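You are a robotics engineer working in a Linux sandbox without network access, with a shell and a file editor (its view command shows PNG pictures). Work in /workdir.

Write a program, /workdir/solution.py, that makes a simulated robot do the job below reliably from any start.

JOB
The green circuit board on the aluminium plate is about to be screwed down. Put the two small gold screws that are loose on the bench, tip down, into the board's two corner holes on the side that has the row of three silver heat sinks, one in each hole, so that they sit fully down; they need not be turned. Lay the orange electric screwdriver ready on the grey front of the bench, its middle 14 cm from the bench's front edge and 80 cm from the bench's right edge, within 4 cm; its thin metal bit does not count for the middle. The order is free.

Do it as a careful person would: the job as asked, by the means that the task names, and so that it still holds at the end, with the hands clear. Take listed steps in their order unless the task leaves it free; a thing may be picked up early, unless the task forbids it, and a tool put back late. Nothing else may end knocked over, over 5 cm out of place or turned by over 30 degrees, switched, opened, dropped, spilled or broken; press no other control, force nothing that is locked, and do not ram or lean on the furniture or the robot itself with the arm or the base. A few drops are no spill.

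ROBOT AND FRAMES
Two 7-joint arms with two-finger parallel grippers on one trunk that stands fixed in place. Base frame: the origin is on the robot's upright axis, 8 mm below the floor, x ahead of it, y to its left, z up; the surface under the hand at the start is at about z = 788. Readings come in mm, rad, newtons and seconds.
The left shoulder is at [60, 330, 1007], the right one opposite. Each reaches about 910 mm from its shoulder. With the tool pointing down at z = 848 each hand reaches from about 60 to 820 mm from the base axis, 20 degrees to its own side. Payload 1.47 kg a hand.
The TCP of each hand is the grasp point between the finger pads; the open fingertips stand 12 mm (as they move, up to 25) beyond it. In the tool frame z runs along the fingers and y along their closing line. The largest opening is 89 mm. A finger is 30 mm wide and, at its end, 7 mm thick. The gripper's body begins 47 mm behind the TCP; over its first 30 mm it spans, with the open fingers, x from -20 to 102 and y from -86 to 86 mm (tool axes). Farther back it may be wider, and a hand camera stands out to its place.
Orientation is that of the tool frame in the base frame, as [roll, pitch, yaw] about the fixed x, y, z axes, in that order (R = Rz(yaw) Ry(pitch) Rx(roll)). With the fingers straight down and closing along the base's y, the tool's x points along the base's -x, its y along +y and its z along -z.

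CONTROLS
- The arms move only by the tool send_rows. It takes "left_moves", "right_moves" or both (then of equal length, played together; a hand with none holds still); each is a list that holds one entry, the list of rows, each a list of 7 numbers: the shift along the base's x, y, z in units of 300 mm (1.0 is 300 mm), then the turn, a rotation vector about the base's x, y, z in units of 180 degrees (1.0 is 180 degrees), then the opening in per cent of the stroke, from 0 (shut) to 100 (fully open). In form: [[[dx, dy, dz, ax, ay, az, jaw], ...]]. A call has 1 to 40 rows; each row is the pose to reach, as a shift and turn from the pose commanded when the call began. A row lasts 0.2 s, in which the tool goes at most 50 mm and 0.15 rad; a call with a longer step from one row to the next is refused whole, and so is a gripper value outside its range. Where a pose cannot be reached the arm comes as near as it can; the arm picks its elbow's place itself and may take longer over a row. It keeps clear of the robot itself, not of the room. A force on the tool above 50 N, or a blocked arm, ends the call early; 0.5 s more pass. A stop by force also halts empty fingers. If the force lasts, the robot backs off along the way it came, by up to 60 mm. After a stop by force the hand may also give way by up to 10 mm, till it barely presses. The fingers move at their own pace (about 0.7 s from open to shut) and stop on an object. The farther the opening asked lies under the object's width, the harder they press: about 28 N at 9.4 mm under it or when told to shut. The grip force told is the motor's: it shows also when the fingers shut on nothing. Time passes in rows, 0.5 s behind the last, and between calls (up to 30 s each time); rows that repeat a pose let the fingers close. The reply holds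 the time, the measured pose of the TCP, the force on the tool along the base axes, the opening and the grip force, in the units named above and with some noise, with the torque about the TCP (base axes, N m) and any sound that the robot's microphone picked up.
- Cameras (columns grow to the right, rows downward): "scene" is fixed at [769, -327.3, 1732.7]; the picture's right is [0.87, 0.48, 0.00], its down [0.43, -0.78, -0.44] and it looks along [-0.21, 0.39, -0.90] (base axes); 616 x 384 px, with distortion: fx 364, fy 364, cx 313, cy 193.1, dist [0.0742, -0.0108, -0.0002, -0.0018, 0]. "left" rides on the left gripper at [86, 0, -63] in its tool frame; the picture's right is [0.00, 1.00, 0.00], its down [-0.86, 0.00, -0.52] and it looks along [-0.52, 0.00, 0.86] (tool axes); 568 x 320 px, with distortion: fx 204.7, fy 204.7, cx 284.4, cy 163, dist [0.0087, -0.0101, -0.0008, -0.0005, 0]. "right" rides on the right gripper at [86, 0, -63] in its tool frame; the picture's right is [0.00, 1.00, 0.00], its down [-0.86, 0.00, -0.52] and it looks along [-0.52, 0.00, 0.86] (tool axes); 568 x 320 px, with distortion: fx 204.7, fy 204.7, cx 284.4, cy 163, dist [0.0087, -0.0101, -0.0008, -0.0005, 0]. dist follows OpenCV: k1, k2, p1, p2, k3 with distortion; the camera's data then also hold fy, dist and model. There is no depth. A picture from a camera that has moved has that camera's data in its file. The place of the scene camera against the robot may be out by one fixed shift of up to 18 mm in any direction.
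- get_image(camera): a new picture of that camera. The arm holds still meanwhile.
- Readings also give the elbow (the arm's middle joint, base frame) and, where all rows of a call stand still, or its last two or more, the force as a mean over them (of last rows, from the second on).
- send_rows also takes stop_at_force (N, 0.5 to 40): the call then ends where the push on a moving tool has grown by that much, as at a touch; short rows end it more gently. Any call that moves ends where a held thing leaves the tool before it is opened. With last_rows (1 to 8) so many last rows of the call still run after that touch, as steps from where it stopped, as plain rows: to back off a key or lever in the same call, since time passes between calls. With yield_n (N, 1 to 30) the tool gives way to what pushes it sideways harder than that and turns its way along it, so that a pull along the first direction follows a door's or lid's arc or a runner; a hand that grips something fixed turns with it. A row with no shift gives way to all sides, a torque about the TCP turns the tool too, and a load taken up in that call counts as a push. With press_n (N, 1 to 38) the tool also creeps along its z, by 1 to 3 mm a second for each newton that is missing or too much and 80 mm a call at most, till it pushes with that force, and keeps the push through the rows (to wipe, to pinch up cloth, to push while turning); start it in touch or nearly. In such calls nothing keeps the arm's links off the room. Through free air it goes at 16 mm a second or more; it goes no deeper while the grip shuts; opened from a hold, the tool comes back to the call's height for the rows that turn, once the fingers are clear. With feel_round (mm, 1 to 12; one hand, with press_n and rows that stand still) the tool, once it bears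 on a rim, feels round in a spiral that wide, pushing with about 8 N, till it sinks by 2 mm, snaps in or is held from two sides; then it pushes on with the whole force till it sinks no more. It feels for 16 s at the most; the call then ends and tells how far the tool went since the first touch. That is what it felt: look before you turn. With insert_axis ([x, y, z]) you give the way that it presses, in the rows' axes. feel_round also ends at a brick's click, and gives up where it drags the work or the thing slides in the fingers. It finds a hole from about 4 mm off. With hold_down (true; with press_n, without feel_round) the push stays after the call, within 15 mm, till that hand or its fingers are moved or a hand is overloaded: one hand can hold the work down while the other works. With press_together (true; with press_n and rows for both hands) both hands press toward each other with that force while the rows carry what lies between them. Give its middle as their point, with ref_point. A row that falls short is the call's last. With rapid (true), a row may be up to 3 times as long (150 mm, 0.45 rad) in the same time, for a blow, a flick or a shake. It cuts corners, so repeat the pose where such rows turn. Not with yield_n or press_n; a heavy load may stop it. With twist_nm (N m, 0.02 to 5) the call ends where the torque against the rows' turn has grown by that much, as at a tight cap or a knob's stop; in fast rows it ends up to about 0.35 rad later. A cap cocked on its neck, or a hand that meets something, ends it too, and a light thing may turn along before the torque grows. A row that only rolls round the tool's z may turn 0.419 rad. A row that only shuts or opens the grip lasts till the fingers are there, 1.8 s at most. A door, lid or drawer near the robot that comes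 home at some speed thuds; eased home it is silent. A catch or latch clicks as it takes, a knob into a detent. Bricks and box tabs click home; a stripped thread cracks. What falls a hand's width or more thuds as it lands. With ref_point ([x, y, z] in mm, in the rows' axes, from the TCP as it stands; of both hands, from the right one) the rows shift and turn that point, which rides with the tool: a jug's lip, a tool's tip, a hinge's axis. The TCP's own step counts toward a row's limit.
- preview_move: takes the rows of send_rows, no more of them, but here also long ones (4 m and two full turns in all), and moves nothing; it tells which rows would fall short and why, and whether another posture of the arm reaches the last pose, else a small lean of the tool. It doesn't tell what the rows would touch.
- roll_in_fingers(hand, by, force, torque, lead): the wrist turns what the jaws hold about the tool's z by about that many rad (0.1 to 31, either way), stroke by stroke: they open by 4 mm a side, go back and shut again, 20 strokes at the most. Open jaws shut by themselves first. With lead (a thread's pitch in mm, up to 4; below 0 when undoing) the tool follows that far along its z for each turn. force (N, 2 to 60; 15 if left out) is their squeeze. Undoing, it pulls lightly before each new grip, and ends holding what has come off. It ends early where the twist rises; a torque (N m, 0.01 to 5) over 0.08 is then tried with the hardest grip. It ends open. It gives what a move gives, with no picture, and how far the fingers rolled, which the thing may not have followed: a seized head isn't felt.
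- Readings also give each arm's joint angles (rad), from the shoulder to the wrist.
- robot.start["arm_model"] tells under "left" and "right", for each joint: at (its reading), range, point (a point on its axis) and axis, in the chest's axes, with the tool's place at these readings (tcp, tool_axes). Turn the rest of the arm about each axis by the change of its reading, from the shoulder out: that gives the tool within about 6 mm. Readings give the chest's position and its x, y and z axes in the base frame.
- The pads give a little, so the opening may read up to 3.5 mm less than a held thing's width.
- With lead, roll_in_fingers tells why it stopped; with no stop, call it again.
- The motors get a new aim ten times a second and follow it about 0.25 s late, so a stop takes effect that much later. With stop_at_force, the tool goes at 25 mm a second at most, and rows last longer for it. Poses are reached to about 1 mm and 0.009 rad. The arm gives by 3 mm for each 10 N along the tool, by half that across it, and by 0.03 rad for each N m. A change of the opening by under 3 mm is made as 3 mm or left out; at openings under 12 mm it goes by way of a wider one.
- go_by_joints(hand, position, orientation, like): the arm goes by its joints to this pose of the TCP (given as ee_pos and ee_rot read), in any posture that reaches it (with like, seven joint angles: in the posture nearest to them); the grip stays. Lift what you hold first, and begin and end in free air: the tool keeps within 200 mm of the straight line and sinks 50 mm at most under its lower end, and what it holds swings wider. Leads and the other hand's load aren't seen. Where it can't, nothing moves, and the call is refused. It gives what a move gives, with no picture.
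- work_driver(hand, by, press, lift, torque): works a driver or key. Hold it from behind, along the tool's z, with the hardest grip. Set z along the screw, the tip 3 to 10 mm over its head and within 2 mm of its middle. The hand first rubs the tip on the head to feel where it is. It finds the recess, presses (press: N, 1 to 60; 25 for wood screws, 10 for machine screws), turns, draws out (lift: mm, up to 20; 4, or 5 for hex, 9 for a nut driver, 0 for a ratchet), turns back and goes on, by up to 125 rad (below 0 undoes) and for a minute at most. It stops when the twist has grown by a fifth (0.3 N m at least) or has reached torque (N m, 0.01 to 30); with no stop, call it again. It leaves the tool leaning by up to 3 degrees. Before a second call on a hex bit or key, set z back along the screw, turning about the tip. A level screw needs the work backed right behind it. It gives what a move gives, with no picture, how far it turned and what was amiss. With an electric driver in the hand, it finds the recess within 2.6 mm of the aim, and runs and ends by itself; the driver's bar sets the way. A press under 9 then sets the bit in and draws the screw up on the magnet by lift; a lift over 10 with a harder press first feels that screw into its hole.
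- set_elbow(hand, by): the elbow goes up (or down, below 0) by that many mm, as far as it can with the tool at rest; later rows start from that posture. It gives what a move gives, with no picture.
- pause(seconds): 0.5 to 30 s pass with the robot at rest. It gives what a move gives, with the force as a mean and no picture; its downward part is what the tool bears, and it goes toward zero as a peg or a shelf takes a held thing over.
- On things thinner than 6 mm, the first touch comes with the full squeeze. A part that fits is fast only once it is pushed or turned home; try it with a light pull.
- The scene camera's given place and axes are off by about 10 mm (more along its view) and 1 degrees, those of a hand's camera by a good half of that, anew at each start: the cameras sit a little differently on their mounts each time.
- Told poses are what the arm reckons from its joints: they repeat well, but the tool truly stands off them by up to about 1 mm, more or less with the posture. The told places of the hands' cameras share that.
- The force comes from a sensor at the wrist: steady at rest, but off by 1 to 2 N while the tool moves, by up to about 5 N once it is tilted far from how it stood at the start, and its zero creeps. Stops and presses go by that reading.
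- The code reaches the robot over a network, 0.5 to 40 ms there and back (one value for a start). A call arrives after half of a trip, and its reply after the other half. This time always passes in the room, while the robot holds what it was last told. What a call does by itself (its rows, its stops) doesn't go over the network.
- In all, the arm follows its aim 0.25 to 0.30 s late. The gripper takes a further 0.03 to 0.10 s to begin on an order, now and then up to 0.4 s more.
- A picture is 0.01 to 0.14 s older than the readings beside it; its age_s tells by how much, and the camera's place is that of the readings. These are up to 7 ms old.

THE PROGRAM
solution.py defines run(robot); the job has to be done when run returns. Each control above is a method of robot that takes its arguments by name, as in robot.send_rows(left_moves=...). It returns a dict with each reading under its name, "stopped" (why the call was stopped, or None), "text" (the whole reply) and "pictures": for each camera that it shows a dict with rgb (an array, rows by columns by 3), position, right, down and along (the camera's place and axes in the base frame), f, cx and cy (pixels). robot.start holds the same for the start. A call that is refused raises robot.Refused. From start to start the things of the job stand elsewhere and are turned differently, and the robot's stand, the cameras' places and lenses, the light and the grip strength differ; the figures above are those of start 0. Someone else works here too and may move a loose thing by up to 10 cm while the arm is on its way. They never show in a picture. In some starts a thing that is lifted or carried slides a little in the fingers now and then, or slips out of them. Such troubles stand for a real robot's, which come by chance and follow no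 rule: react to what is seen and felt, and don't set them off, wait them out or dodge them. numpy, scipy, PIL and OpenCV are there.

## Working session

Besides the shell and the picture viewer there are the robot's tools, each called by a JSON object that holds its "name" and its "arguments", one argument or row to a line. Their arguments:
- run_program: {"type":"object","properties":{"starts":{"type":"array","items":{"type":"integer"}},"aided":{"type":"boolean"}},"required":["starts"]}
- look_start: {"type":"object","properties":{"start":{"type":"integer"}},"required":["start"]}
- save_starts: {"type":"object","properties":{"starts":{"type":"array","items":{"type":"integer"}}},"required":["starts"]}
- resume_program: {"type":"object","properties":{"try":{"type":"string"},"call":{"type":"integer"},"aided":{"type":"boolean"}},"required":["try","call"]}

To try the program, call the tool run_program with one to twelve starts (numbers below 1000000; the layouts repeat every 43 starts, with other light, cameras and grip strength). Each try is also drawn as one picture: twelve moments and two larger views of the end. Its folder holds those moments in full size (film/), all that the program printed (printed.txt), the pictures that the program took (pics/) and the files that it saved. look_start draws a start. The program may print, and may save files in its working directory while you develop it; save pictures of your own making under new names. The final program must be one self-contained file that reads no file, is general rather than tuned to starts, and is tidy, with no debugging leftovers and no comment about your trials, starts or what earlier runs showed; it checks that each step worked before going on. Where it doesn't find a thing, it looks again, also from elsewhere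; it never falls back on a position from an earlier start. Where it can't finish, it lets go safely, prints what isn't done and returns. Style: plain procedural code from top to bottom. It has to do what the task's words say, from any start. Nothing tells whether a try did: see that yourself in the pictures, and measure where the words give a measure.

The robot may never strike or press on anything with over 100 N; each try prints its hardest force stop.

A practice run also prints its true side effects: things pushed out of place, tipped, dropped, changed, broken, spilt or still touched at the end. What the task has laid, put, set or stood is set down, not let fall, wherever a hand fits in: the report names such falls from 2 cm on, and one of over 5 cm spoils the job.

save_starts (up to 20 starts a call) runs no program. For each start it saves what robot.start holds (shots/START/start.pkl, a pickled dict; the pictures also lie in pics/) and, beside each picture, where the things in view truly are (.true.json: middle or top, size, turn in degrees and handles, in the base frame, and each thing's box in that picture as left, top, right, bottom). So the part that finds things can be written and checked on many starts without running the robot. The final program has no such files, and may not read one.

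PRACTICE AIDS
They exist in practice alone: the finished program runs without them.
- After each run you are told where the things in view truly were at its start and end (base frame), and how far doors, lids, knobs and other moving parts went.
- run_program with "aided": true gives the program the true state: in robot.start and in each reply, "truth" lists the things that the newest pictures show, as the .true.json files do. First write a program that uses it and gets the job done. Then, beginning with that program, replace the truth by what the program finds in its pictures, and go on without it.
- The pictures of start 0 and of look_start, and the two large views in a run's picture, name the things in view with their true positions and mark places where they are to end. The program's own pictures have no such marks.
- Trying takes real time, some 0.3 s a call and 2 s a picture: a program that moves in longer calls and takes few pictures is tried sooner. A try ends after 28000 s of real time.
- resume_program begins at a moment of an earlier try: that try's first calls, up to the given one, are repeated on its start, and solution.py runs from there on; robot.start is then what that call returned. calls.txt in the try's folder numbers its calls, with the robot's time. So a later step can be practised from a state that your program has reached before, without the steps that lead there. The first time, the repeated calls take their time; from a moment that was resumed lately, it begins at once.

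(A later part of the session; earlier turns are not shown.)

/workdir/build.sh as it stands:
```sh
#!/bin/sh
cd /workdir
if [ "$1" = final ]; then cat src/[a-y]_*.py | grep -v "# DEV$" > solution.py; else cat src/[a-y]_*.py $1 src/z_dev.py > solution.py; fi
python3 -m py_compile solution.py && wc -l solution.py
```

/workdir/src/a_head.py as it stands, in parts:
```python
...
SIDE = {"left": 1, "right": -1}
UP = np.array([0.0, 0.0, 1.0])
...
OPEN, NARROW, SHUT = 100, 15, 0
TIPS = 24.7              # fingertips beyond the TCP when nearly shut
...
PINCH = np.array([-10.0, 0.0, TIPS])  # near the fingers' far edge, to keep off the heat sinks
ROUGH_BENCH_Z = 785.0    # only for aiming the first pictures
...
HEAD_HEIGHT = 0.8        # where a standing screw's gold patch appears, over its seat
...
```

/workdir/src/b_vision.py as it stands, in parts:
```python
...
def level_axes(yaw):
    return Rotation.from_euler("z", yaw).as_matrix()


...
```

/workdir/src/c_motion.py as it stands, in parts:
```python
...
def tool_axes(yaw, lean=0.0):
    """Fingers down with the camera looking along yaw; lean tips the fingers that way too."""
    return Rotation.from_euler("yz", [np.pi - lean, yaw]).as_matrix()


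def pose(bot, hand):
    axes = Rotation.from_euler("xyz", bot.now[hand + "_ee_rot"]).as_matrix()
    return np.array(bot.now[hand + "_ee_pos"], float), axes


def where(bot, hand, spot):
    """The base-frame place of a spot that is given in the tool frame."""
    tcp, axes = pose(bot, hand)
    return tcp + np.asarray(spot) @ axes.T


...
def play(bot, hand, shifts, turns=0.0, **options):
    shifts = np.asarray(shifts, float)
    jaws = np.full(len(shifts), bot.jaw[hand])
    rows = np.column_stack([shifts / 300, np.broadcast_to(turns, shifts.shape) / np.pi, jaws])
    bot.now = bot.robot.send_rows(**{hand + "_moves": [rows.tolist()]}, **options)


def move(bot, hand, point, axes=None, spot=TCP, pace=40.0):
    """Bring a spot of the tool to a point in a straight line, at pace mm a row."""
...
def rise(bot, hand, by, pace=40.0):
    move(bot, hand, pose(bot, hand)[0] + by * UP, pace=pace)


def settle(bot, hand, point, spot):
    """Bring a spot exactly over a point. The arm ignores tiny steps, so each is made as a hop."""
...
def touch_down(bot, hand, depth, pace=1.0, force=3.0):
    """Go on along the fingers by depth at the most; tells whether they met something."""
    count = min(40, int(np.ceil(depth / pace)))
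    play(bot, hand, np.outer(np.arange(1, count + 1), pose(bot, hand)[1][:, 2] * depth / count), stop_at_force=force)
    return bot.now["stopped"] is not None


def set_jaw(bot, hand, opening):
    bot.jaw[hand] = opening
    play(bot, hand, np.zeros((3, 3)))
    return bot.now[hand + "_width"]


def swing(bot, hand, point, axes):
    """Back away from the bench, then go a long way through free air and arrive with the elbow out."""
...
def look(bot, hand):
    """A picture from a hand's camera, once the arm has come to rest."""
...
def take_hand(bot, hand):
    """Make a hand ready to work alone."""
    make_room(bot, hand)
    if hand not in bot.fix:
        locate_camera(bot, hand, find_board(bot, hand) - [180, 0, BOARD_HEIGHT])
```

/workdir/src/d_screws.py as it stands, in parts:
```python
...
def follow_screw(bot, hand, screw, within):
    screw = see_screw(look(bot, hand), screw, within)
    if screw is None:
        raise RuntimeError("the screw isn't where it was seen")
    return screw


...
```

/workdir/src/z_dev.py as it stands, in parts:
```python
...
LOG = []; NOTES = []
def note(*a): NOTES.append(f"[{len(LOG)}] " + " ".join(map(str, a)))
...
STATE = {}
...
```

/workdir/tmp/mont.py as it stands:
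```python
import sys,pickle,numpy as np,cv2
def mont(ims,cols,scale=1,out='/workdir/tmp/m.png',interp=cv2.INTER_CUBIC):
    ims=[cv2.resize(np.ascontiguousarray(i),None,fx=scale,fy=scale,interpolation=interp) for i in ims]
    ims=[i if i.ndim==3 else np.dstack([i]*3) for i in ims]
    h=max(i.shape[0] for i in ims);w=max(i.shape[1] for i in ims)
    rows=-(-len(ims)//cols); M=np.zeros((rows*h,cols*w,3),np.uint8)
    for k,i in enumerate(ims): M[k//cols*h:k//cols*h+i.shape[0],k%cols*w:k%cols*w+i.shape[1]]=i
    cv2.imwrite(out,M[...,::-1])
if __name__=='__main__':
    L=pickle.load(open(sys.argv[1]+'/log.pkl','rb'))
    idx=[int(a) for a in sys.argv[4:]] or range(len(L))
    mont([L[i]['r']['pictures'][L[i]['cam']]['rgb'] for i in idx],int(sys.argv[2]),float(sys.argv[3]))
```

```bash
cd /workdir && cat tmp/pics.py; python3 - <<'E'
import pickle,numpy as np
L,ST=pickle.load(open('/workdir/runs/018_start43/log.pkl','rb'))
for i,l in enumerate(L):
    if i>395 and l['name']=='get_image': print(i,l['st'][-40:],[(t['centre'],t['yaw'],t['tilt']) for t in l['r']['truth'] if t['name']=='electric screwdriver'])
for i in range(409,420):
    r=L[i]['r']; print(i,r['right_ee_pos'],r['right_ee_rot'],r['right_torque'],r['right_joint angles'],[(t['centre'],t['yaw'],t['tilt']) for t in r['truth'] if t['name']=='electric screwdriver'])
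print([(t['name'],t.get('centre'),t.get('size')) for t in L[415]['r']['truth'] if 'centre' in t and 'size' in t])
E
```

```text
import sys; sys.path.insert(0,'/workdir/tmp')
from mont import *
# run cols scale crop idx...
L,ST=pickle.load(open('/workdir/runs/'+sys.argv[1]+'/log.pkl','rb'))
idx=[int(a) for a in sys.argv[5:]] or [i for i,l in enumerate(L) if l['name']=='get_image']
sc=float(sys.argv[3]); ims=[]
for i in idx:
    im=L[i]['r']['pictures'][L[i]['cam']]['rgb']
    if sys.argv[4]=='c': im=im[160:260,235:335]
    im=cv2.resize(im,None,fx=sc,fy=sc,interpolation=cv2.INTER_CUBIC); cv2.putText(im,str(i),(3,14),0,.5,(255,255,0),1); ims.append(im)
mont(ims,int(sys.argv[2]))
398 rough>tend_driver>find_driver_place>look [([589.0, -227.0, 808.0], -95.0, 0)]
401 see_through>tend_driver>find_driver>look [([589.0, -227.0, 808.0], -95.0, 0)]
405 e_through>tend_driver>follow_driver>look [([589.0, -227.0, 808.0], -95.0, 0)]
408 see_through>tend_driver>look [([589.0, -227.0, 808.0], -95.0, 0)]
423 see_through>tend_driver>find_driver>look [([511.0, -222.0, 810.0], -95.0, 22)]
426 see_through>tend_driver>find_driver>look [([511.0, -222.0, 810.0], -95.0, 22)]
430 e_through>tend_driver>follow_driver>look [([511.0, -222.0, 810.0], -95.0, 22)]
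433 see_through>tend_driver>look [([511.0, -222.0, 810.0], -95.0, 22)]
447 see_through>tend_driver>find_driver>look [([480.0, 1.0, 808.0], -94.0, 0)]
450 see_through>tend_driver>find_driver>look [([480.0, 1.0, 808.0], -94.0, 0)]
454 e_through>tend_driver>follow_driver>look [([480.0, 1.0, 808.0], -94.0, 0)]
463 see_through>tend_hole>look [([480.0, 1.0, 808.0], -94.0, 0)]
471 see_through>tend_hole>look [([480.0, 1.0, 808.0], -94.0, 0)]
476 gh>tend_hole>fetch_screw>find_screw>look [([480.0, 1.0, 808.0], -94.0, 0)]
479 gh>tend_hole>fetch_screw>find_screw>look [([480.0, 1.0, 808.0], -94.0, 0)]
482 gh>tend_hole>fetch_screw>find_screw>look [([480.0, 1.0, 808.0], -94.0, 0)]
485 gh>tend_hole>fetch_screw>find_screw>look [([480.0, 1.0, 808.0], -94.0, 0)]
488 gh>tend_hole>fetch_screw>find_screw>look [([480.0, 1.0, 808.0], -94.0, 0)]
494 see_through>tend_hole>look [([480.0, 1.0, 808.0], -94.0, 0)]
499 gh>tend_hole>fetch_screw>find_screw>look [([480.0, 1.0, 808.0], -94.0, 0)]
502 gh>tend_hole>fetch_screw>find_screw>look [([480.0, 1.0, 808.0], -94.0, 0)]
505 gh>tend_hole>fetch_screw>find_screw>look [([480.0, 1.0, 808.0], -94.0, 0)]
508 gh>tend_hole>fetch_screw>find_screw>look [([480.0, 1.0, 808.0], -94.0, 0)]
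511 gh>tend_hole>fetch_screw>find_screw>look [([480.0, 1.0, 808.0], -94.0, 0)]
517 see_through>tend_hole>look [([480.0, 1.0, 808.0], -94.0, 0)]
522 gh>tend_hole>fetch_screw>find_screw>look [([480.0, 1.0, 808.0], -94.0, 0)]
525 gh>tend_hole>fetch_screw>find_screw>look [([480.0, 1.0, 808.0], -94.0, 0)]
528 gh>tend_hole>fetch_screw>find_screw>look [([480.0, 1.0, 808.0], -94.0, 0)]
531 gh>tend_hole>fetch_screw>find_screw>look [([480.0, 1.0, 808.0], -94.0, 0)]
534 gh>tend_hole>fetch_screw>find_screw>look [([480.0, 1.0, 808.0], -94.0, 0)]
540 see_through>tend_hole>look [([480.0, 1.0, 808.0], -94.0, 0)]
545 gh>tend_hole>fetch_screw>find_screw>look [([480.0, 1.0, 808.0], -94.0, 0)]
548 gh>tend_hole>fetch_screw>find_screw>look [([480.0, 1.0, 808.0], -94.0, 0)]
551 gh>tend_hole>fetch_screw>find_screw>look [([480.0, 1.0, 808.0], -94.0, 0)]
554 gh>tend_hole>fetch_screw>find_screw>look [([480.0, 1.0, 808.0], -94.0, 0)]
557 gh>tend_hole>fetch_screw>find_screw>look [([480.0, 1.0, 808.0], -94.0, 0)]
563 see_through>tend_hole>look [([480.0, 1.0, 808.0], -94.0, 0)]
568 gh>tend_hole>fetch_screw>find_screw>look [([480.0, 1.0, 808.0], -94.0, 0)]
571 gh>tend_hole>fetch_screw>find_screw>look [([480.0, 1.0, 808.0], -94.0, 0)]
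574 gh>tend_hole>fetch_screw>find_screw>look [([480.0, 1.0, 808.0], -94.0, 0)]
577 gh>tend_hole>fetch_screw>find_screw>look [([480.0, 1.0, 808.0], -94.0, 0)]
580 gh>tend_hole>fetch_screw>find_screw>look [([480.0, 1.0, 808.0], -94.0, 0)]
586 see_through>tend_hole>look [([480.0, 1.0, 808.0], -94.0, 0)]
591 gh>tend_hole>fetch_screw>find_screw>look [([480.0, 1.0, 808.0], -94.0, 0)]
594 gh>tend_hole>fetch_screw>find_screw>look [([480.0, 1.0, 808.0], -94.0, 0)]
597 gh>tend_hole>fetch_screw>find_screw>look [([480.0, 1.0, 808.0], -94.0, 0)]
600 gh>tend_hole>fetch_screw>find_screw>look [([480.0, 1.0, 808.0], -94.0, 0)]
603 gh>tend_hole>fetch_screw>find_screw>look [([480.0, 1.0, 808.0], -94.0, 0)]
609 see_through>tend_hole>look [([480.0, 1.0, 808.0], -94.0, 0)]
614 gh>tend_hole>fetch_screw>find_screw>look [([480.0, 1.0, 808.0], -94.0, 0)]
617 gh>tend_hole>fetch_screw>find_screw>look [([480.0, 1.0, 808.0], -94.0, 0)]
620 gh>tend_hole>fetch_screw>find_screw>look [([480.0, 1.0, 808.0], -94.0, 0)]
623 gh>tend_hole>fetch_screw>find_screw>look [([480.0, 1.0, 808.0], -94.0, 0)]
626 gh>tend_hole>fetch_screw>find_screw>look [([480.0, 1.0, 808.0], -94.0, 0)]
409 [584.8, -240.4, 845.0] [-3.142, 0.002, 1.475] [-0.04, 0.0, 0.0] [-0.599, 0.511, 0.855, 1.932, -0.485, 0.918, -0.976] [([589.0, -227.0, 808.0], -95.0, 0)]
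410 [585.4, -242.0, 814.8] [-3.142, 0.002, 1.475] [0.05, -0.03, 0.01] [-0.564, 0.562, 0.806, 1.948, -0.538, 0.859, -0.944] [([589.0, -227.0, 808.0], -95.0, 0)]
411 [584.7, -241.8, 814.9] [-3.136, 0.002, 1.468] [0.12, 0.04, 0.08] [-0.562, 0.564, 0.805, 1.944, -0.532, 0.866, -0.941] [([589.0, -227.0, 808.0], -96.0, 0)]
412 [585.4, -241.8, 828.6] [-3.141, 0.005, 1.473] [-0.03, -0.02, 0.0] [-0.574, 0.538, 0.822, 1.939, -0.511, 0.887, -0.958] [([590.0, -227.0, 822.0], -95.0, 0)]
413 [507.9, -234.6, 835.8] [3.119, 0.0, 1.466] [0.08, -0.26, -0.03] [-0.785, 0.269, 1.009, 2.274, -0.354, 0.73, -0.993] [([513.0, -222.0, 810.0], -96.0, 23)]
414 [507.7, -234.6, 835.8] [3.119, 0.002, 1.466] [0.29, -0.34, -0.1] [-0.782, 0.271, 1.007, 2.274, -0.356, 0.731, -0.991] [([513.0, -222.0, 810.0], -96.0, 22)]
415 [507.5, -234.6, 835.8] [3.119, 0.002, 1.47] [0.25, -0.84, -0.28] [-0.782, 0.269, 1.007, 2.274, -0.356, 0.731, -0.995] [([513.0, -222.0, 810.0], -96.0, 22)]
416 [507.4, -234.7, 835.8] [3.119, 0.003, 1.47] [0.06, -0.81, -0.36] [-0.782, 0.269, 1.007, 2.274, -0.358, 0.731, -0.997] [([513.0, -222.0, 810.0], -96.0, 22)]
417 [505.7, -234.4, 836.2] [3.123, 0.004, 1.475] [0.09, 0.17, 0.12] [-0.78, 0.265, 1.007, 2.276, -0.351, 0.737, -1.004] [([511.0, -222.0, 810.0], -96.0, 22)]
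418 [506.0, -234.2, 836.3] [3.123, 0.004, 1.477] [0.02, -0.01, 0.0] [-0.782, 0.265, 1.009, 2.276, -0.349, 0.737, -1.007] [([511.0, -222.0, 810.0], -95.0, 22)]
419 [507.0, -234.3, 860.6] [3.117, 0.0, 1.471] [0.03, -0.02, -0.01] [-0.836, 0.19, 1.065, 2.262, -0.248, 0.778, -1.075] [([511.0, -222.0, 810.0], -95.0, 22)]
[('electric screwdriver', [513.0, -222.0, 810.0], [240.0, 50.0, 44.0]), ('small panel lug', [836.0, -213.0, 788.0], [27.0, 10.0, 5.0]), ('air screwdriver', [866.0, -118.0, 794.0], [158.0, 17.0, 17.0]), ('aluminium chassis plate', [797.0, 86.0, 833.0], [381.0, 236.0, 95.0]), ('wired front panel', [881.0, -371.0, 802.0], [210.0, 98.0, 33.0])]
```

```bash
cd /workdir && cat > tmp/exp10.py <<'E'
def run(robot):
    bot = SimpleNamespace(robot=robot, now=robot.start, jaw=dict.fromkeys(SIDE, OPEN), gain={}, fix={},
                          bench_z=ROUGH_BENCH_Z, row=None, holes={}, driver_place=None)
    hand = 'left'; take_hand(bot, hand); axes = tool_axes(0)
    o = np.array([t for t in robot.start['truth'] if t['name'] == 'grey bench front'][0]['top']); bot.bench_z = o[2]
    def tr(near):
        T = [t for t in bot.now['truth'] if t['name'] == 'board screw']
        if not T: return np.zeros(3), -1, 0
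        t = min(T, key=lambda t: np.linalg.norm(t['centre'] - near)); return np.array(t['centre']), t['tilt'], t['yaw']
    out = STATE['out'] = []
    B = level_axes(np.radians([t for t in robot.start['truth'] if t['name'] == 'grey bench front'][0]['yaw'] + 90))
    def approach(s):
        screw = np.array([s[0], s[1], o[2] + 1])
        move(bot, hand, screw, axes, spot=[0, 0, 80])
        move(bot, hand, screw + 15 * UP, axes, PINCH, pace=20)
        return follow_screw(bot, hand, screw, 12)
    def pinch(s, x):
        spot = np.array([x, 0, TIPS]); screw = approach(s)
        move(bot, hand, screw + 3.5 * UP, axes, spot, pace=5); settle(bot, hand, screw + 3.5 * UP, spot)
        touch_down(bot, hand, 9, .7); screw[2] = where(bot, hand, PINCH)[2] + HEAD_HEIGHT
        screw = follow_screw(bot, hand, screw, 6); tcp, now = pose(bot, hand)
        return ((screw - tcp) @ now)[:2].round(1), set_jaw(bot, hand, SHUT)
    for n, s in enumerate([o + B @ [40, 30, 0], o + B @ [40, -140, 0]]):
        home = s.copy()
        swing(bot, hand, s + 170 * UP, axes); set_jaw(bot, hand, NARROW)
        try:
            for x in (-12, -13, -13.5, -14, -14.5):
                g, w = pinch(s, x); rise(bot, hand, 8, pace=3); a = tr(s); w2 = bot.now[hand + '_width']
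                touch_down(bot, hand, 12, .7); set_jaw(bot, hand, NARROW); b = tr(s)
                out.append(('edge', g, w, w2, a[0] - s, a[1], b[1])); s = b[0]; rise(bot, hand, 15)
            for k in range(40):
                s, tilt, _ = tr(s)
                if tilt < 0 or np.linalg.norm(s - home) > 130: break
                if tilt < 20:
                    pinch(s, -10); rise(bot, hand, 12, pace=3); move(bot, hand, home + 4 * UP, axes, PINCH, pace=10); set_jaw(bot, hand, NARROW)
                    rise(bot, hand, 80); look(bot, hand); b = tr(home); out.append(('drop', b[0] - home, b[1])); s = b[0]
                else:
                    screw = approach(s); i = len(LOG) - 1; set_jaw(bot, hand, SHUT)
                    move(bot, hand, screw + 10 * UP, axes, [0, 0, TIPS], pace=5); touch_down(bot, hand, 10, .5, force=1.5)
                    a = tr(s); h = where(bot, hand, PINCH)[2] - o[2]; seq = []
                    for j in range(4):
                        play(bot, hand, np.outer(np.arange(1, 11), [-.45, 0, 0]), press_n=3); seq.append((tr(s)[1], round(float(where(bot, hand, PINCH)[2] - o[2]), 1)))
                    rise(bot, hand, 12, pace=3); set_jaw(bot, hand, NARROW); rise(bot, hand, 70); look(bot, hand); b = tr(s)
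                    out.append(('rub', i, tilt, (screw - s).round(1), round(h, 1), a[1], seq, b[0] - s, b[1])); s = b[0]
        except (RuntimeError, robot.Refused) as e: note('TROUBLE', e); out.append(('trouble', str(e)))
    swing(bot, hand, [150, 600, 1060], tool_axes(1.8, -0.2)); look(bot, hand)
E
cat > tmp/o.py <<'E'
import sys,glob,pickle
for d in sorted(glob.glob(f'/workdir/runs/{sys.argv[1]}_start*')):
    L,ST=pickle.load(open(d+'/log.pkl','rb')); print(d[14:]); prev=None
    for o in ST['out']:
        if o[0]=='drop': print('drop' if prev!='drop' else '',f"{int((o[1][:2]**2).sum()**.5)}t{o[2]}",end='')
        else: print('\n'*(prev=='drop'),*[str(x).replace(', ',',') for x in o])
        prev=o[0]
    print()
E
./build.sh tmp/exp10.py
```

```text
825 solution.py
```

{"name": "run_program", "arguments": {
  "starts": [95,138],
  "aided": true
}}

```text
start 95: the program ran to its end; ended at 370 s after 288 calls; force stops 0; side effects: set screw does not stay where it was left; picture: runs/025_start95/film.png
truly, at the start (base frame, mm): near left screw hole top [713.0, 174.0, 782.0], turned -87.0 degrees; near right screw hole top [730.0, 8.0, 782.0], turned -87.0 degrees; electric screwdriver middle [653.0, -230.0, 795.0], turned -168.0 degrees; grey bench front top [477.0, 224.0, 773.0], turned -87.0 degrees
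truly, at the end (base frame, mm): near left screw hole top [713.0, 174.0, 782.0], turned -87.0 degrees; near right screw hole top [730.0, 8.0, 782.0], turned -87.0 degrees; electric screwdriver middle [653.0, -230.0, 795.0], turned -168.0 degrees; grey bench front top [477.0, 224.0, 773.0], turned -87.0 degrees
truly, parts that move: direction switch slides from 0 (shut) to 9 (open) mm: 0 at the start, 0 to 0 on the way, 0 at the end; air screwdriver bit turns from 0 (shut) to 360 (open) degrees: 0 at the start, 0 to 0 on the way, 0 at the end; torque ring turns from -60 (shut) to 60 (open) degrees: 0 at the start, 0 to 0 on the way, 0 at the end; screwdriver trigger turns from 0 (shut) to 6 (open) degrees: -0 at the start, -0 to -0 on the way, -0 at the end; screwdriver bit turns from 0 (shut) to 360 (open) degrees: -0 at the start, -0 to -0 on the way, -0 at the end

start 138: the program ran to its end; ended at 282 s after 207 calls; force stops 0; side effects: none; picture: runs/025_start138/film.png
truly, at the start (base frame, mm): near left screw hole top [713.0, 174.0, 783.0], turned -87.0 degrees; near right screw hole top [730.0, 8.0, 783.0], turned -87.0 degrees; electric screwdriver middle [653.0, -230.0, 796.0], turned -168.0 degrees; grey bench front top [477.0, 224.0, 774.0], turned -87.0 degrees; direction switch middle [656.0, -226.0, 820.0], slid to 0.0 (shut 0.0, open 9.0)
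truly, at the end (base frame, mm): near left screw hole top [713.0, 174.0, 783.0], turned -87.0 degrees; near right screw hole top [730.0, 8.0, 783.0], turned -87.0 degrees; electric screwdriver middle [653.0, -230.0, 796.0], turned -168.0 degrees; grey bench front top [477.0, 224.0, 774.0], turned -87.0 degrees
truly, parts that move: direction switch slides from 0 (shut) to 9 (open) mm: 0 at the start, 0 to 0 on the way, 0 at the end; air screwdriver bit turns from 0 (shut) to 360 (open) degrees: 0 at the start, 0 to 0 on the way, 0 at the end; torque ring turns from -60 (shut) to 60 (open) degrees: 0 at the start, 0 to 0 on the way, 0 at the end; screwdriver trigger turns from 0 (shut) to 6 (open) degrees: -0 at the start, -0 to -0 on the way, -0 at the end; screwdriver bit turns from 0 (shut) to 360 (open) degrees: -0 at the start, -0 to -0 on the way, -0 at the end
```

```bash
cd /workdir && python3 tmp/o.py 025
```

```text
025_start138
 edge [-11.8   0. ] 7.1 7.1 [ 0.6248973  -0.05232429  7.        ] 1 0
 edge [-11.9  -0.9] 7.1 7.1 [0. 0. 8.] 0 0
 edge [-13.1  -0.6] 7.1 7.1 [0. 0. 8.] 0 0
 edge [-13.7  -0.1] 7.1 7.1 [ 0. -1.  8.] 1 0
 edge [-14.   -0.3] 7.1 7.1 [0. 0. 8.] 0 0
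drop 2t0 12t180
 rub 149 180 [ 3.5 -0.3 -6. ] 5.0 180 [(178,5.1),(178,4.9),(179,4.9),(178,4.8)] [-503. -254. -781.] -1
 edge [-10.7  -0.3] 7.1 7.1 [0.72778474 0.71469662 7.        ] 2 0
 edge [-12.6   0. ] 7.1 7.1 [-524.  -87. -773.] -1 -1
 trouble the left hand can't reach [  0.   0. 775.]

025_start95
 edge [-11.9  -0.3] 7.2 7.2 [ 0.6248973  -0.05232429  7.        ] 1 0
 edge [-12.1   0.9] 7.2 7.2 [-1. -1.  8.] 0 0
 edge [-13.4  -0.3] 7.2 7.2 [ 0. -1.  8.] 1 0
 edge [-13.1  -0.3] 7.2 7.2 [ 0. -1.  8.] 1 0
 edge [-14.9  -0.4] 7.2 7.2 [ 0. -1.  8.] 0 0
drop 59t80
 rub 113 80 [-1.6 -1.  -2. ] 4.3 0 [(1,4.3),(1,4.2),(3,4.2),(81,3.0)] [248.  48.   0.] 80
 edge [-12.5   0.5] 7.2 7.2 [ 0.72778474 -0.28530338  7.        ] 3 0
 edge [-12.7   0.1] 7.2 7.2 [ 0. -1.  8.] 1 0
 edge [-13.4   0.6] 7.2 7.2 [0. 0. 8.] 0 0
 edge [-14.    0.2] 7.2 7.2 [ 0. -1.  8.] 1 0
 edge [-14.3  -0.6] 7.2 7.2 [ 0. -1.  8.] 1 0
drop 1t0 1t0 4t5
 trouble the screw isn't where it was seen
```

```bash
cd /workdir && python3 - <<'E'
import sys; sys.path.insert(0,'/workdir/tmp')
from mont import *
import glob
ims=[]
for d in ['025_start138','025_start95','018_start55','018_start51']:
    L,ST=pickle.load(open('/workdir/runs/'+d+'/log.pkl','rb')); n0=0
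    for i,l in enumerate(L):
        if l['name']!='get_image' or not('follow_screw' in l['st']): continue
        P=np.array(l['last'][l['cam']+'_ee_pos'])
        T=[t for t in l['r'].get('truth',[]) if t['name']=='board screw' and np.linalg.norm(t['centre']-P)<60]
        if not T: continue
        if T[0]['tilt']<3:
            n0+=1
            if n0>2: continue
        if len(ims)>=15 and d=='018_start55': continue
        im=l['r']['pictures'][l['cam']]['rgb'][150:250,245:325]
        im=cv2.resize(im,None,fx=2.2,fy=2.2,interpolation=cv2.INTER_CUBIC); cv2.putText(im,f"{d[-3:]} {i} t{T[0]['tilt']}",(3,14),0,.45,(255,255,0),1); ims.append(im)
mont(ims[:21],7)
E
```

```text
(no output)
```

View /workdir/tmp/m.png

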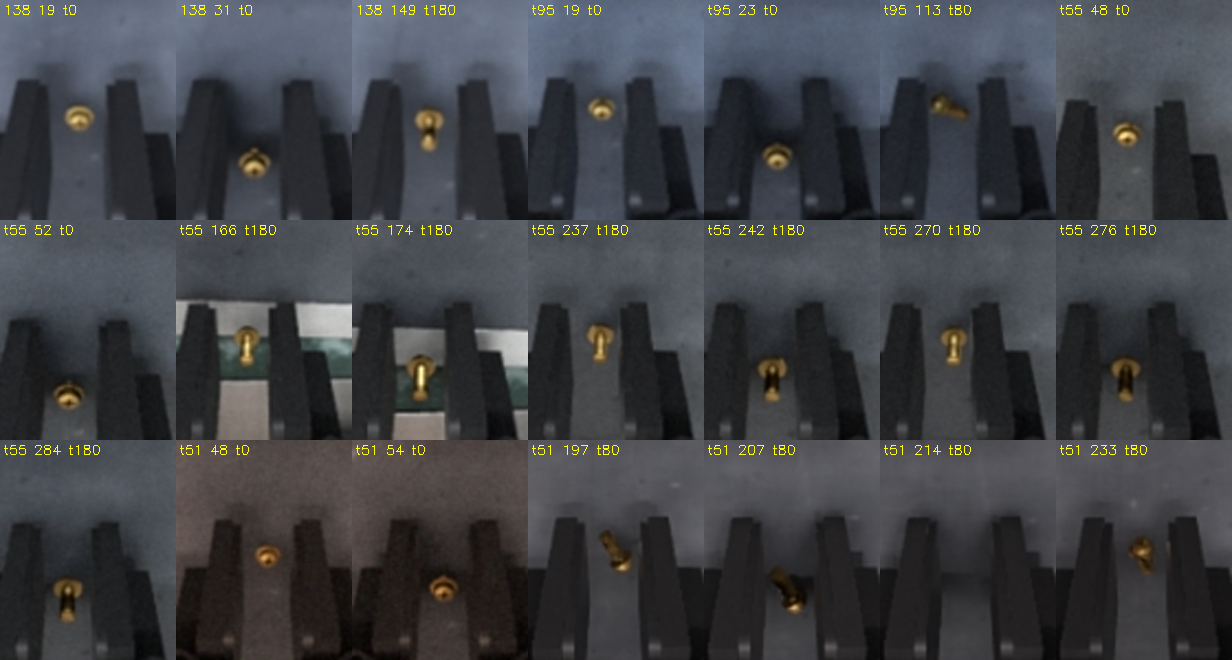

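```bash
cd /workdir && python3 - <<'E'
s=open('tmp/exp10.py').read()
a=s.index("            for x in (-12"); b=s.index("            for k in range(40)")
s=s[:a]+"            look(bot, hand)\n"+s[b:]
a=s.index("                    screw = approach(s); i = len"); b=s.index("        except (Runt")
s=s[:a]+'''                    screw = approach(s); i = len(LOG) - 1
                    move(bot, hand, screw + 8 * UP, axes, [-5, 0, TIPS], pace=5); touch_down(bot, hand, 12, .7, force=2)
                    a = tr(s); h0 = where(bot, hand, PINCH)[2]; seq = []
                    rise(bot, hand, 3, pace=1); h = where(bot, hand, PINCH)[2] - h0
                    sg = -np.sign(s[1] - home[1]) or 1
                    for d in (6, 1.5, 1.5, 1.5, 1.5):
                        play(bot, hand, np.outer(np.arange(1, 7) / 6, [0, sg * d, 0]), stop_at_force=4); seq.append((tr(s)[1], bool(bot.now['stopped']) * 1))
                    rise(bot, hand, 12, pace=3); rise(bot, hand, 70); look(bot, hand); b = tr(s)
                    out.append(('push', i, tilt, round(h, 1), a[1], seq, b[0] - s, b[1])); s = b[0]
'''+s[b:]
s=s.replace("> 130: break","> 130 or s[2] < o[2] - 2: break").replace("range(40)","range(50)")
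s=s.replace("rise(bot, hand, 80); look","move(bot, hand, home + [30, 0, 130]); look").replace("rise(bot, hand, 70); look","move(bot, hand, s + [30, 0, 130]); look")
open('tmp/exp11.py','w').write(s)
E
./build.sh tmp/exp11.py
```

```text
824 solution.py
```

{"name": "run_program", "arguments": {
  "starts": [95,138,9,52,16,43],
  "aided": true
}}

```text
start 95: the program ran to its end; ended at 505 s after 415 calls; force stops 0; side effects: set screw on the floor; set screw was dropped, not set down; picture: runs/026_start95/film.png
truly, at the start (base frame, mm): near left screw hole top [713.0, 174.0, 782.0], turned -87.0 degrees; near right screw hole top [730.0, 8.0, 782.0], turned -87.0 degrees; electric screwdriver middle [653.0, -230.0, 795.0], turned -168.0 degrees; grey bench front top [477.0, 224.0, 773.0], turned -87.0 degrees
truly, at the end (base frame, mm): near left screw hole top [713.0, 174.0, 782.0], turned -87.0 degrees; near right screw hole top [730.0, 8.0, 782.0], turned -87.0 degrees; electric screwdriver middle [653.0, -230.0, 795.0], turned -168.0 degrees; grey bench front top [477.0, 224.0, 773.0], turned -87.0 degrees
truly, parts that move: direction switch slides from 0 (shut) to 9 (open) mm: 0 at the start, 0 to 0 on the way, 0 at the end; air screwdriver bit turns from 0 (shut) to 360 (open) degrees: 0 at the start, 0 to 0 on the way, 0 at the end; torque ring turns from -60 (shut) to 60 (open) degrees: 0 at the start, 0 to 0 on the way, 0 at the end; screwdriver trigger turns from 0 (shut) to 6 (open) degrees: -0 at the start, -0 to -0 on the way, -0 at the end; screwdriver bit turns from 0 (shut) to 360 (open) degrees: -0 at the start, -0 to -0 on the way, -0 at the end

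start 138: the program ran to its end; ended at 118 s after 98 calls; force stops 0; side effects: set screw was dropped, not set down; picture: runs/026_start138/film.png
truly, at the start (base frame, mm): near left screw hole top [713.0, 174.0, 783.0], turned -87.0 degrees; near right screw hole top [730.0, 8.0, 783.0], turned -87.0 degrees; electric screwdriver middle [653.0, -230.0, 796.0], turned -168.0 degrees; grey bench front top [477.0, 224.0, 774.0], turned -87.0 degrees; direction switch middle [656.0, -226.0, 820.0], slid to 0.0 (shut 0.0, open 9.0)
truly, at the end (base frame, mm): near left screw hole top [713.0, 174.0, 783.0], turned -87.0 degrees; near right screw hole top [730.0, 8.0, 783.0], turned -87.0 degrees; electric screwdriver middle [653.0, -230.0, 796.0], turned -168.0 degrees; grey bench front top [477.0, 224.0, 774.0], turned -87.0 degrees
truly, parts that move: direction switch slides from 0 (shut) to 9 (open) mm: 0 at the start, 0 to 0 on the way, 0 at the end; air screwdriver bit turns from 0 (shut) to 360 (open) degrees: 0 at the start, 0 to 0 on the way, 0 at the end; torque ring turns from -60 (shut) to 60 (open) degrees: 0 at the start, 0 to 0 on the way, 0 at the end; screwdriver trigger turns from 0 (shut) to 6 (open) degrees: -0 at the start, -0 to -0 on the way, -0 at the end; screwdriver bit turns from 0 (shut) to 360 (open) degrees: -0 at the start, -0 to -0 on the way, -0 at the end

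start 9: the program ran to its end; ended at 319 s after 270 calls; force stops 0; side effects: none; picture: runs/026_start9/film.png
truly, at the start (base frame, mm): near left screw hole top [713.0, 174.0, 786.0], turned -87.0 degrees; near right screw hole top [730.0, 8.0, 786.0], turned -87.0 degrees; electric screwdriver middle [653.0, -230.0, 798.0], turned -168.0 degrees; grey bench front top [477.0, 224.0, 776.0], turned -87.0 degrees; direction switch middle [656.0, -226.0, 823.0], slid to 0.0 (shut 0.0, open 9.0); screwdriver trigger middle [704.0, -243.0, 798.0], turned to -0.0 degrees (shut 0.0, open 6.0); torque ring middle [752.0, -207.0, 798.0], turned to 0.0 degrees (shut -60.0, open 60.0); screwdriver bit middle [792.0, -199.0, 798.0], turned to -0.0 degrees (shut 0.0, open 360.0); bright blue parts bin middle [650.0, 478.0, 799.0], turned -89.0 degrees; air screwdriver bit middle [811.0, -128.0, 785.0], turned to 0.0 degrees (shut 0.0, open 360.0)
truly, at the end (base frame, mm): near left screw hole top [713.0, 174.0, 786.0], turned -87.0 degrees; near right screw hole top [730.0, 8.0, 786.0], turned -87.0 degrees; electric screwdriver middle [653.0, -230.0, 798.0], turned -168.0 degrees; grey bench front top [477.0, 224.0, 776.0], turned -87.0 degrees
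truly, parts that move: direction switch slides from 0 (shut) to 9 (open) mm: 0 at the start, 0 to 0 on the way, 0 at the end; screwdriver trigger turns from 0 (shut) to 6 (open) degrees: -0 at the start, -0 to -0 on the way, -0 at the end; torque ring turns from -60 (shut) to 60 (open) degrees: 0 at the start, 0 to 0 on the way, 0 at the end; screwdriver bit turns from 0 (shut) to 360 (open) degrees: -0 at the start, -0 to -0 on the way, -0 at the end; air screwdriver bit turns from 0 (shut) to 360 (open) degrees: 0 at the start, 0 to 0 on the way, 0 at the end

start 52: the program ran to its end; ended at 161 s after 135 calls; force stops 0; side effects: none; picture: runs/026_start52/film.png
truly, at the start (base frame, mm): near left screw hole top [713.0, 174.0, 786.0], turned -87.0 degrees; near right screw hole top [730.0, 8.0, 786.0], turned -87.0 degrees; electric screwdriver middle [653.0, -231.0, 799.0], turned -169.0 degrees; grey bench front top [477.0, 224.0, 777.0], turned -87.0 degrees; direction switch middle [656.0, -227.0, 823.0], slid to 0.0 (shut 0.0, open 9.0); screwdriver trigger middle [704.0, -243.0, 799.0], turned to -0.0 degrees (shut 0.0, open 6.0); torque ring middle [751.0, -207.0, 799.0], turned to 0.0 degrees (shut -60.0, open 60.0); screwdriver bit middle [792.0, -199.0, 799.0], turned to -0.0 degrees (shut 0.0, open 360.0); air screwdriver bit middle [811.0, -128.0, 785.0], turned to 0.0 degrees (shut 0.0, open 360.0)
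truly, at the end (base frame, mm): near left screw hole top [713.0, 174.0, 786.0], turned -87.0 degrees; near right screw hole top [730.0, 8.0, 786.0], turned -87.0 degrees; electric screwdriver middle [653.0, -231.0, 799.0], turned -169.0 degrees; grey bench front top [477.0, 224.0, 777.0], turned -87.0 degrees
truly, parts that move: direction switch slides from 0 (shut) to 9 (open) mm: 0 at the start, 0 to 0 on the way, 0 at the end; screwdriver trigger turns from 0 (shut) to 6 (open) degrees: -0 at the start, -0 to -0 on the way, -0 at the end; torque ring turns from -60 (shut) to 60 (open) degrees: 0 at the start, 0 to 0 on the way, 0 at the end; screwdriver bit turns from 0 (shut) to 360 (open) degrees: -0 at the start, -0 to -0 on the way, -0 at the end; air screwdriver bit turns from 0 (shut) to 360 (open) degrees: 0 at the start, 0 to 0 on the way, 0 at the end

start 16: the program ran to its end; ended at 139 s after 119 calls; force stops 0; side effects: none; picture: runs/026_start16/film.png
truly, at the start (base frame, mm): near left screw hole top [680.0, 151.0, 787.0], turned -85.0 degrees; near right screw hole top [703.0, -14.0, 787.0], turned -85.0 degrees; electric screwdriver middle [647.0, -297.0, 800.0], turned -156.0 degrees; grey bench front top [443.0, 193.0, 778.0], turned -85.0 degrees; screwdriver trigger middle [699.0, -298.0, 800.0], turned to -0.0 degrees (shut 0.0, open 6.0); torque ring middle [738.0, -253.0, 800.0], turned to 0.0 degrees (shut -60.0, open 60.0); screwdriver bit middle [775.0, -237.0, 800.0], turned to -0.0 degrees (shut 0.0, open 360.0)
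truly, at the end (base frame, mm): near left screw hole top [680.0, 151.0, 787.0], turned -85.0 degrees; near right screw hole top [703.0, -14.0, 787.0], turned -85.0 degrees; electric screwdriver middle [647.0, -297.0, 800.0], turned -156.0 degrees; grey bench front top [443.0, 193.0, 778.0], turned -85.0 degrees; direction switch middle [649.0, -293.0, 824.0], slid to 0.0 (shut 0.0, open 9.0)
truly, parts that move: screwdriver trigger turns from 0 (shut) to 6 (open) degrees: -0 at the start, -0 to -0 on the way, -0 at the end; torque ring turns from -60 (shut) to 60 (open) degrees: 0 at the start, 0 to 0 on the way, 0 at the end; screwdriver bit turns from 0 (shut) to 360 (open) degrees: -0 at the start, -0 to -0 on the way, -0 at the end; direction switch slides from 0 (shut) to 9 (open) mm: 0 at the start, 0 to 0 on the way, 0 at the end; air screwdriver bit turns from 0 (shut) to 360 (open) degrees: 0 at the start, 0 to 0 on the way, 0 at the end

start 43: the program ran to its end; ended at 90 s after 80 calls; force stops 0; side effects: none; picture: runs/026_start43/film.png
truly, at the start (base frame, mm): near left screw hole top [707.0, 196.0, 795.0], turned -94.0 degrees; near right screw hole top [704.0, 29.0, 795.0], turned -94.0 degrees; electric screwdriver middle [589.0, -227.0, 808.0], turned -95.0 degrees; grey bench front top [480.0, 275.0, 786.0], turned -94.0 degrees; direction switch middle [586.0, -223.0, 832.0], slid to 0.0 (shut 0.0, open 9.0); torque ring middle [596.0, -126.0, 808.0], turned to -0.0 degrees (shut -60.0, open 60.0); screwdriver bit middle [600.0, -85.0, 808.0], turned to -0.0 degrees (shut 0.0, open 360.0); screwdriver trigger middle [616.0, -183.0, 808.0], turned to -0.0 degrees (shut 0.0, open 6.0)
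truly, at the end (base frame, mm): near left screw hole top [707.0, 196.0, 795.0], turned -94.0 degrees; near right screw hole top [704.0, 29.0, 795.0], turned -94.0 degrees; electric screwdriver middle [589.0, -227.0, 808.0], turned -95.0 degrees; grey bench front top [480.0, 275.0, 786.0], turned -94.0 degrees; direction switch middle [586.0, -223.0, 832.0], slid to 0.0 (shut 0.0, open 9.0)
truly, parts that move: direction switch slides from 0 (shut) to 9 (open) mm: 0 at the start, 0 to 0 on the way, 0 at the end; torque ring turns from -60 (shut) to 60 (open) degrees: -0 at the start, -0 to -0 on the way, -0 at the end; screwdriver bit turns from 0 (shut) to 360 (open) degrees: -0 at the start, -0 to -0 on the way, -0 at the end; screwdriver trigger turns from 0 (shut) to 6 (open) degrees: -0 at the start, -0 to -0 on the way, -0 at the end; air screwdriver bit turns from 0 (shut) to 360 (open) degrees: 0 at the start, 0 to 0 on the way, 0 at the end
```

```bash
cd /workdir && python3 tmp/o.py 026
```

```text
026_start138
drop 12t0 0t0 12t80
 push 76 80 3.4 80 [(56,0),(-1,0),(-1,0),(-1,0),(-1,0)] [-528. -259. -777.] -1

026_start16
drop 170t0 0t0 0t0 1t0 11t5
026_start43
drop 8t0 11t5 18t5
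026_start52
drop 11t0 2t0 0t0 0t0 11t5 531t-1
026_start9
drop 18t148
 push 43 148 2.9 148 [(80,0),(0,0),(0,0),(0,0),(0,0)] [-7.  9. -8.] 0
drop 0t0 0t0 1t0 1t0 1t0 8t5 1t0 13t80
 push 206 80 3.5 0 [(0,0),(0,0),(0,0),(0,0),(0,0)] [-5. -9. -4.] 0
drop 1t0 95t180
 push 252 180 3.1 180 [(180,0),(180,0),(180,0),(175,0),(172,0)] [-495. -177. -783.] -1

026_start95
drop 0t0 2t0 1t0 1t0 9t0 2t0 0t0 26t80
 push 170 80 3.3 80 [(0,0),(0,0),(0,0),(0,0),(0,0)] [ 2.  7. -4.] 0
drop 2t0 16t80
 push 218 80 2.5 80 [(80,0),(80,0),(80,0),(80,0),(80,0)] [34. 33.  0.] 80
 push 234 80 2.9 0 [(0,0),(0,0),(0,0),(0,0),(0,0)] [ 1. -8. -4.] 0
drop 0t0 16t80
 push 290 80 3.4 0 [(0,0),(0,0),(0,0),(0,0),(0,0)] [  -4. -161.   -4.] 0
drop 4t180
 push 333 180 3.2 180 [(180,0),(180,0),(178,0),(178,0),(174,0)] [ 0. -1.  0.] 180
 push 349 180 3.3 180 [(180,1),(180,0),(178,0),(176,0),(173,0)] [0. 0. 0.] 180
 push 365 180 3.3 180 [(180,1),(180,0),(177,0),(179,0),(175,0)] [ 0. -1.  0.] 180
 push 381 180 3.1 180 [(180,0),(180,0),(180,0),(-1,0),(180,0)] [ 0. -7.  0.] 180
 push 397 180 3.4 180 [(180,0),(180,0),(180,0),(180,0),(179,0)] [-526.  -81. -779.] -1
```

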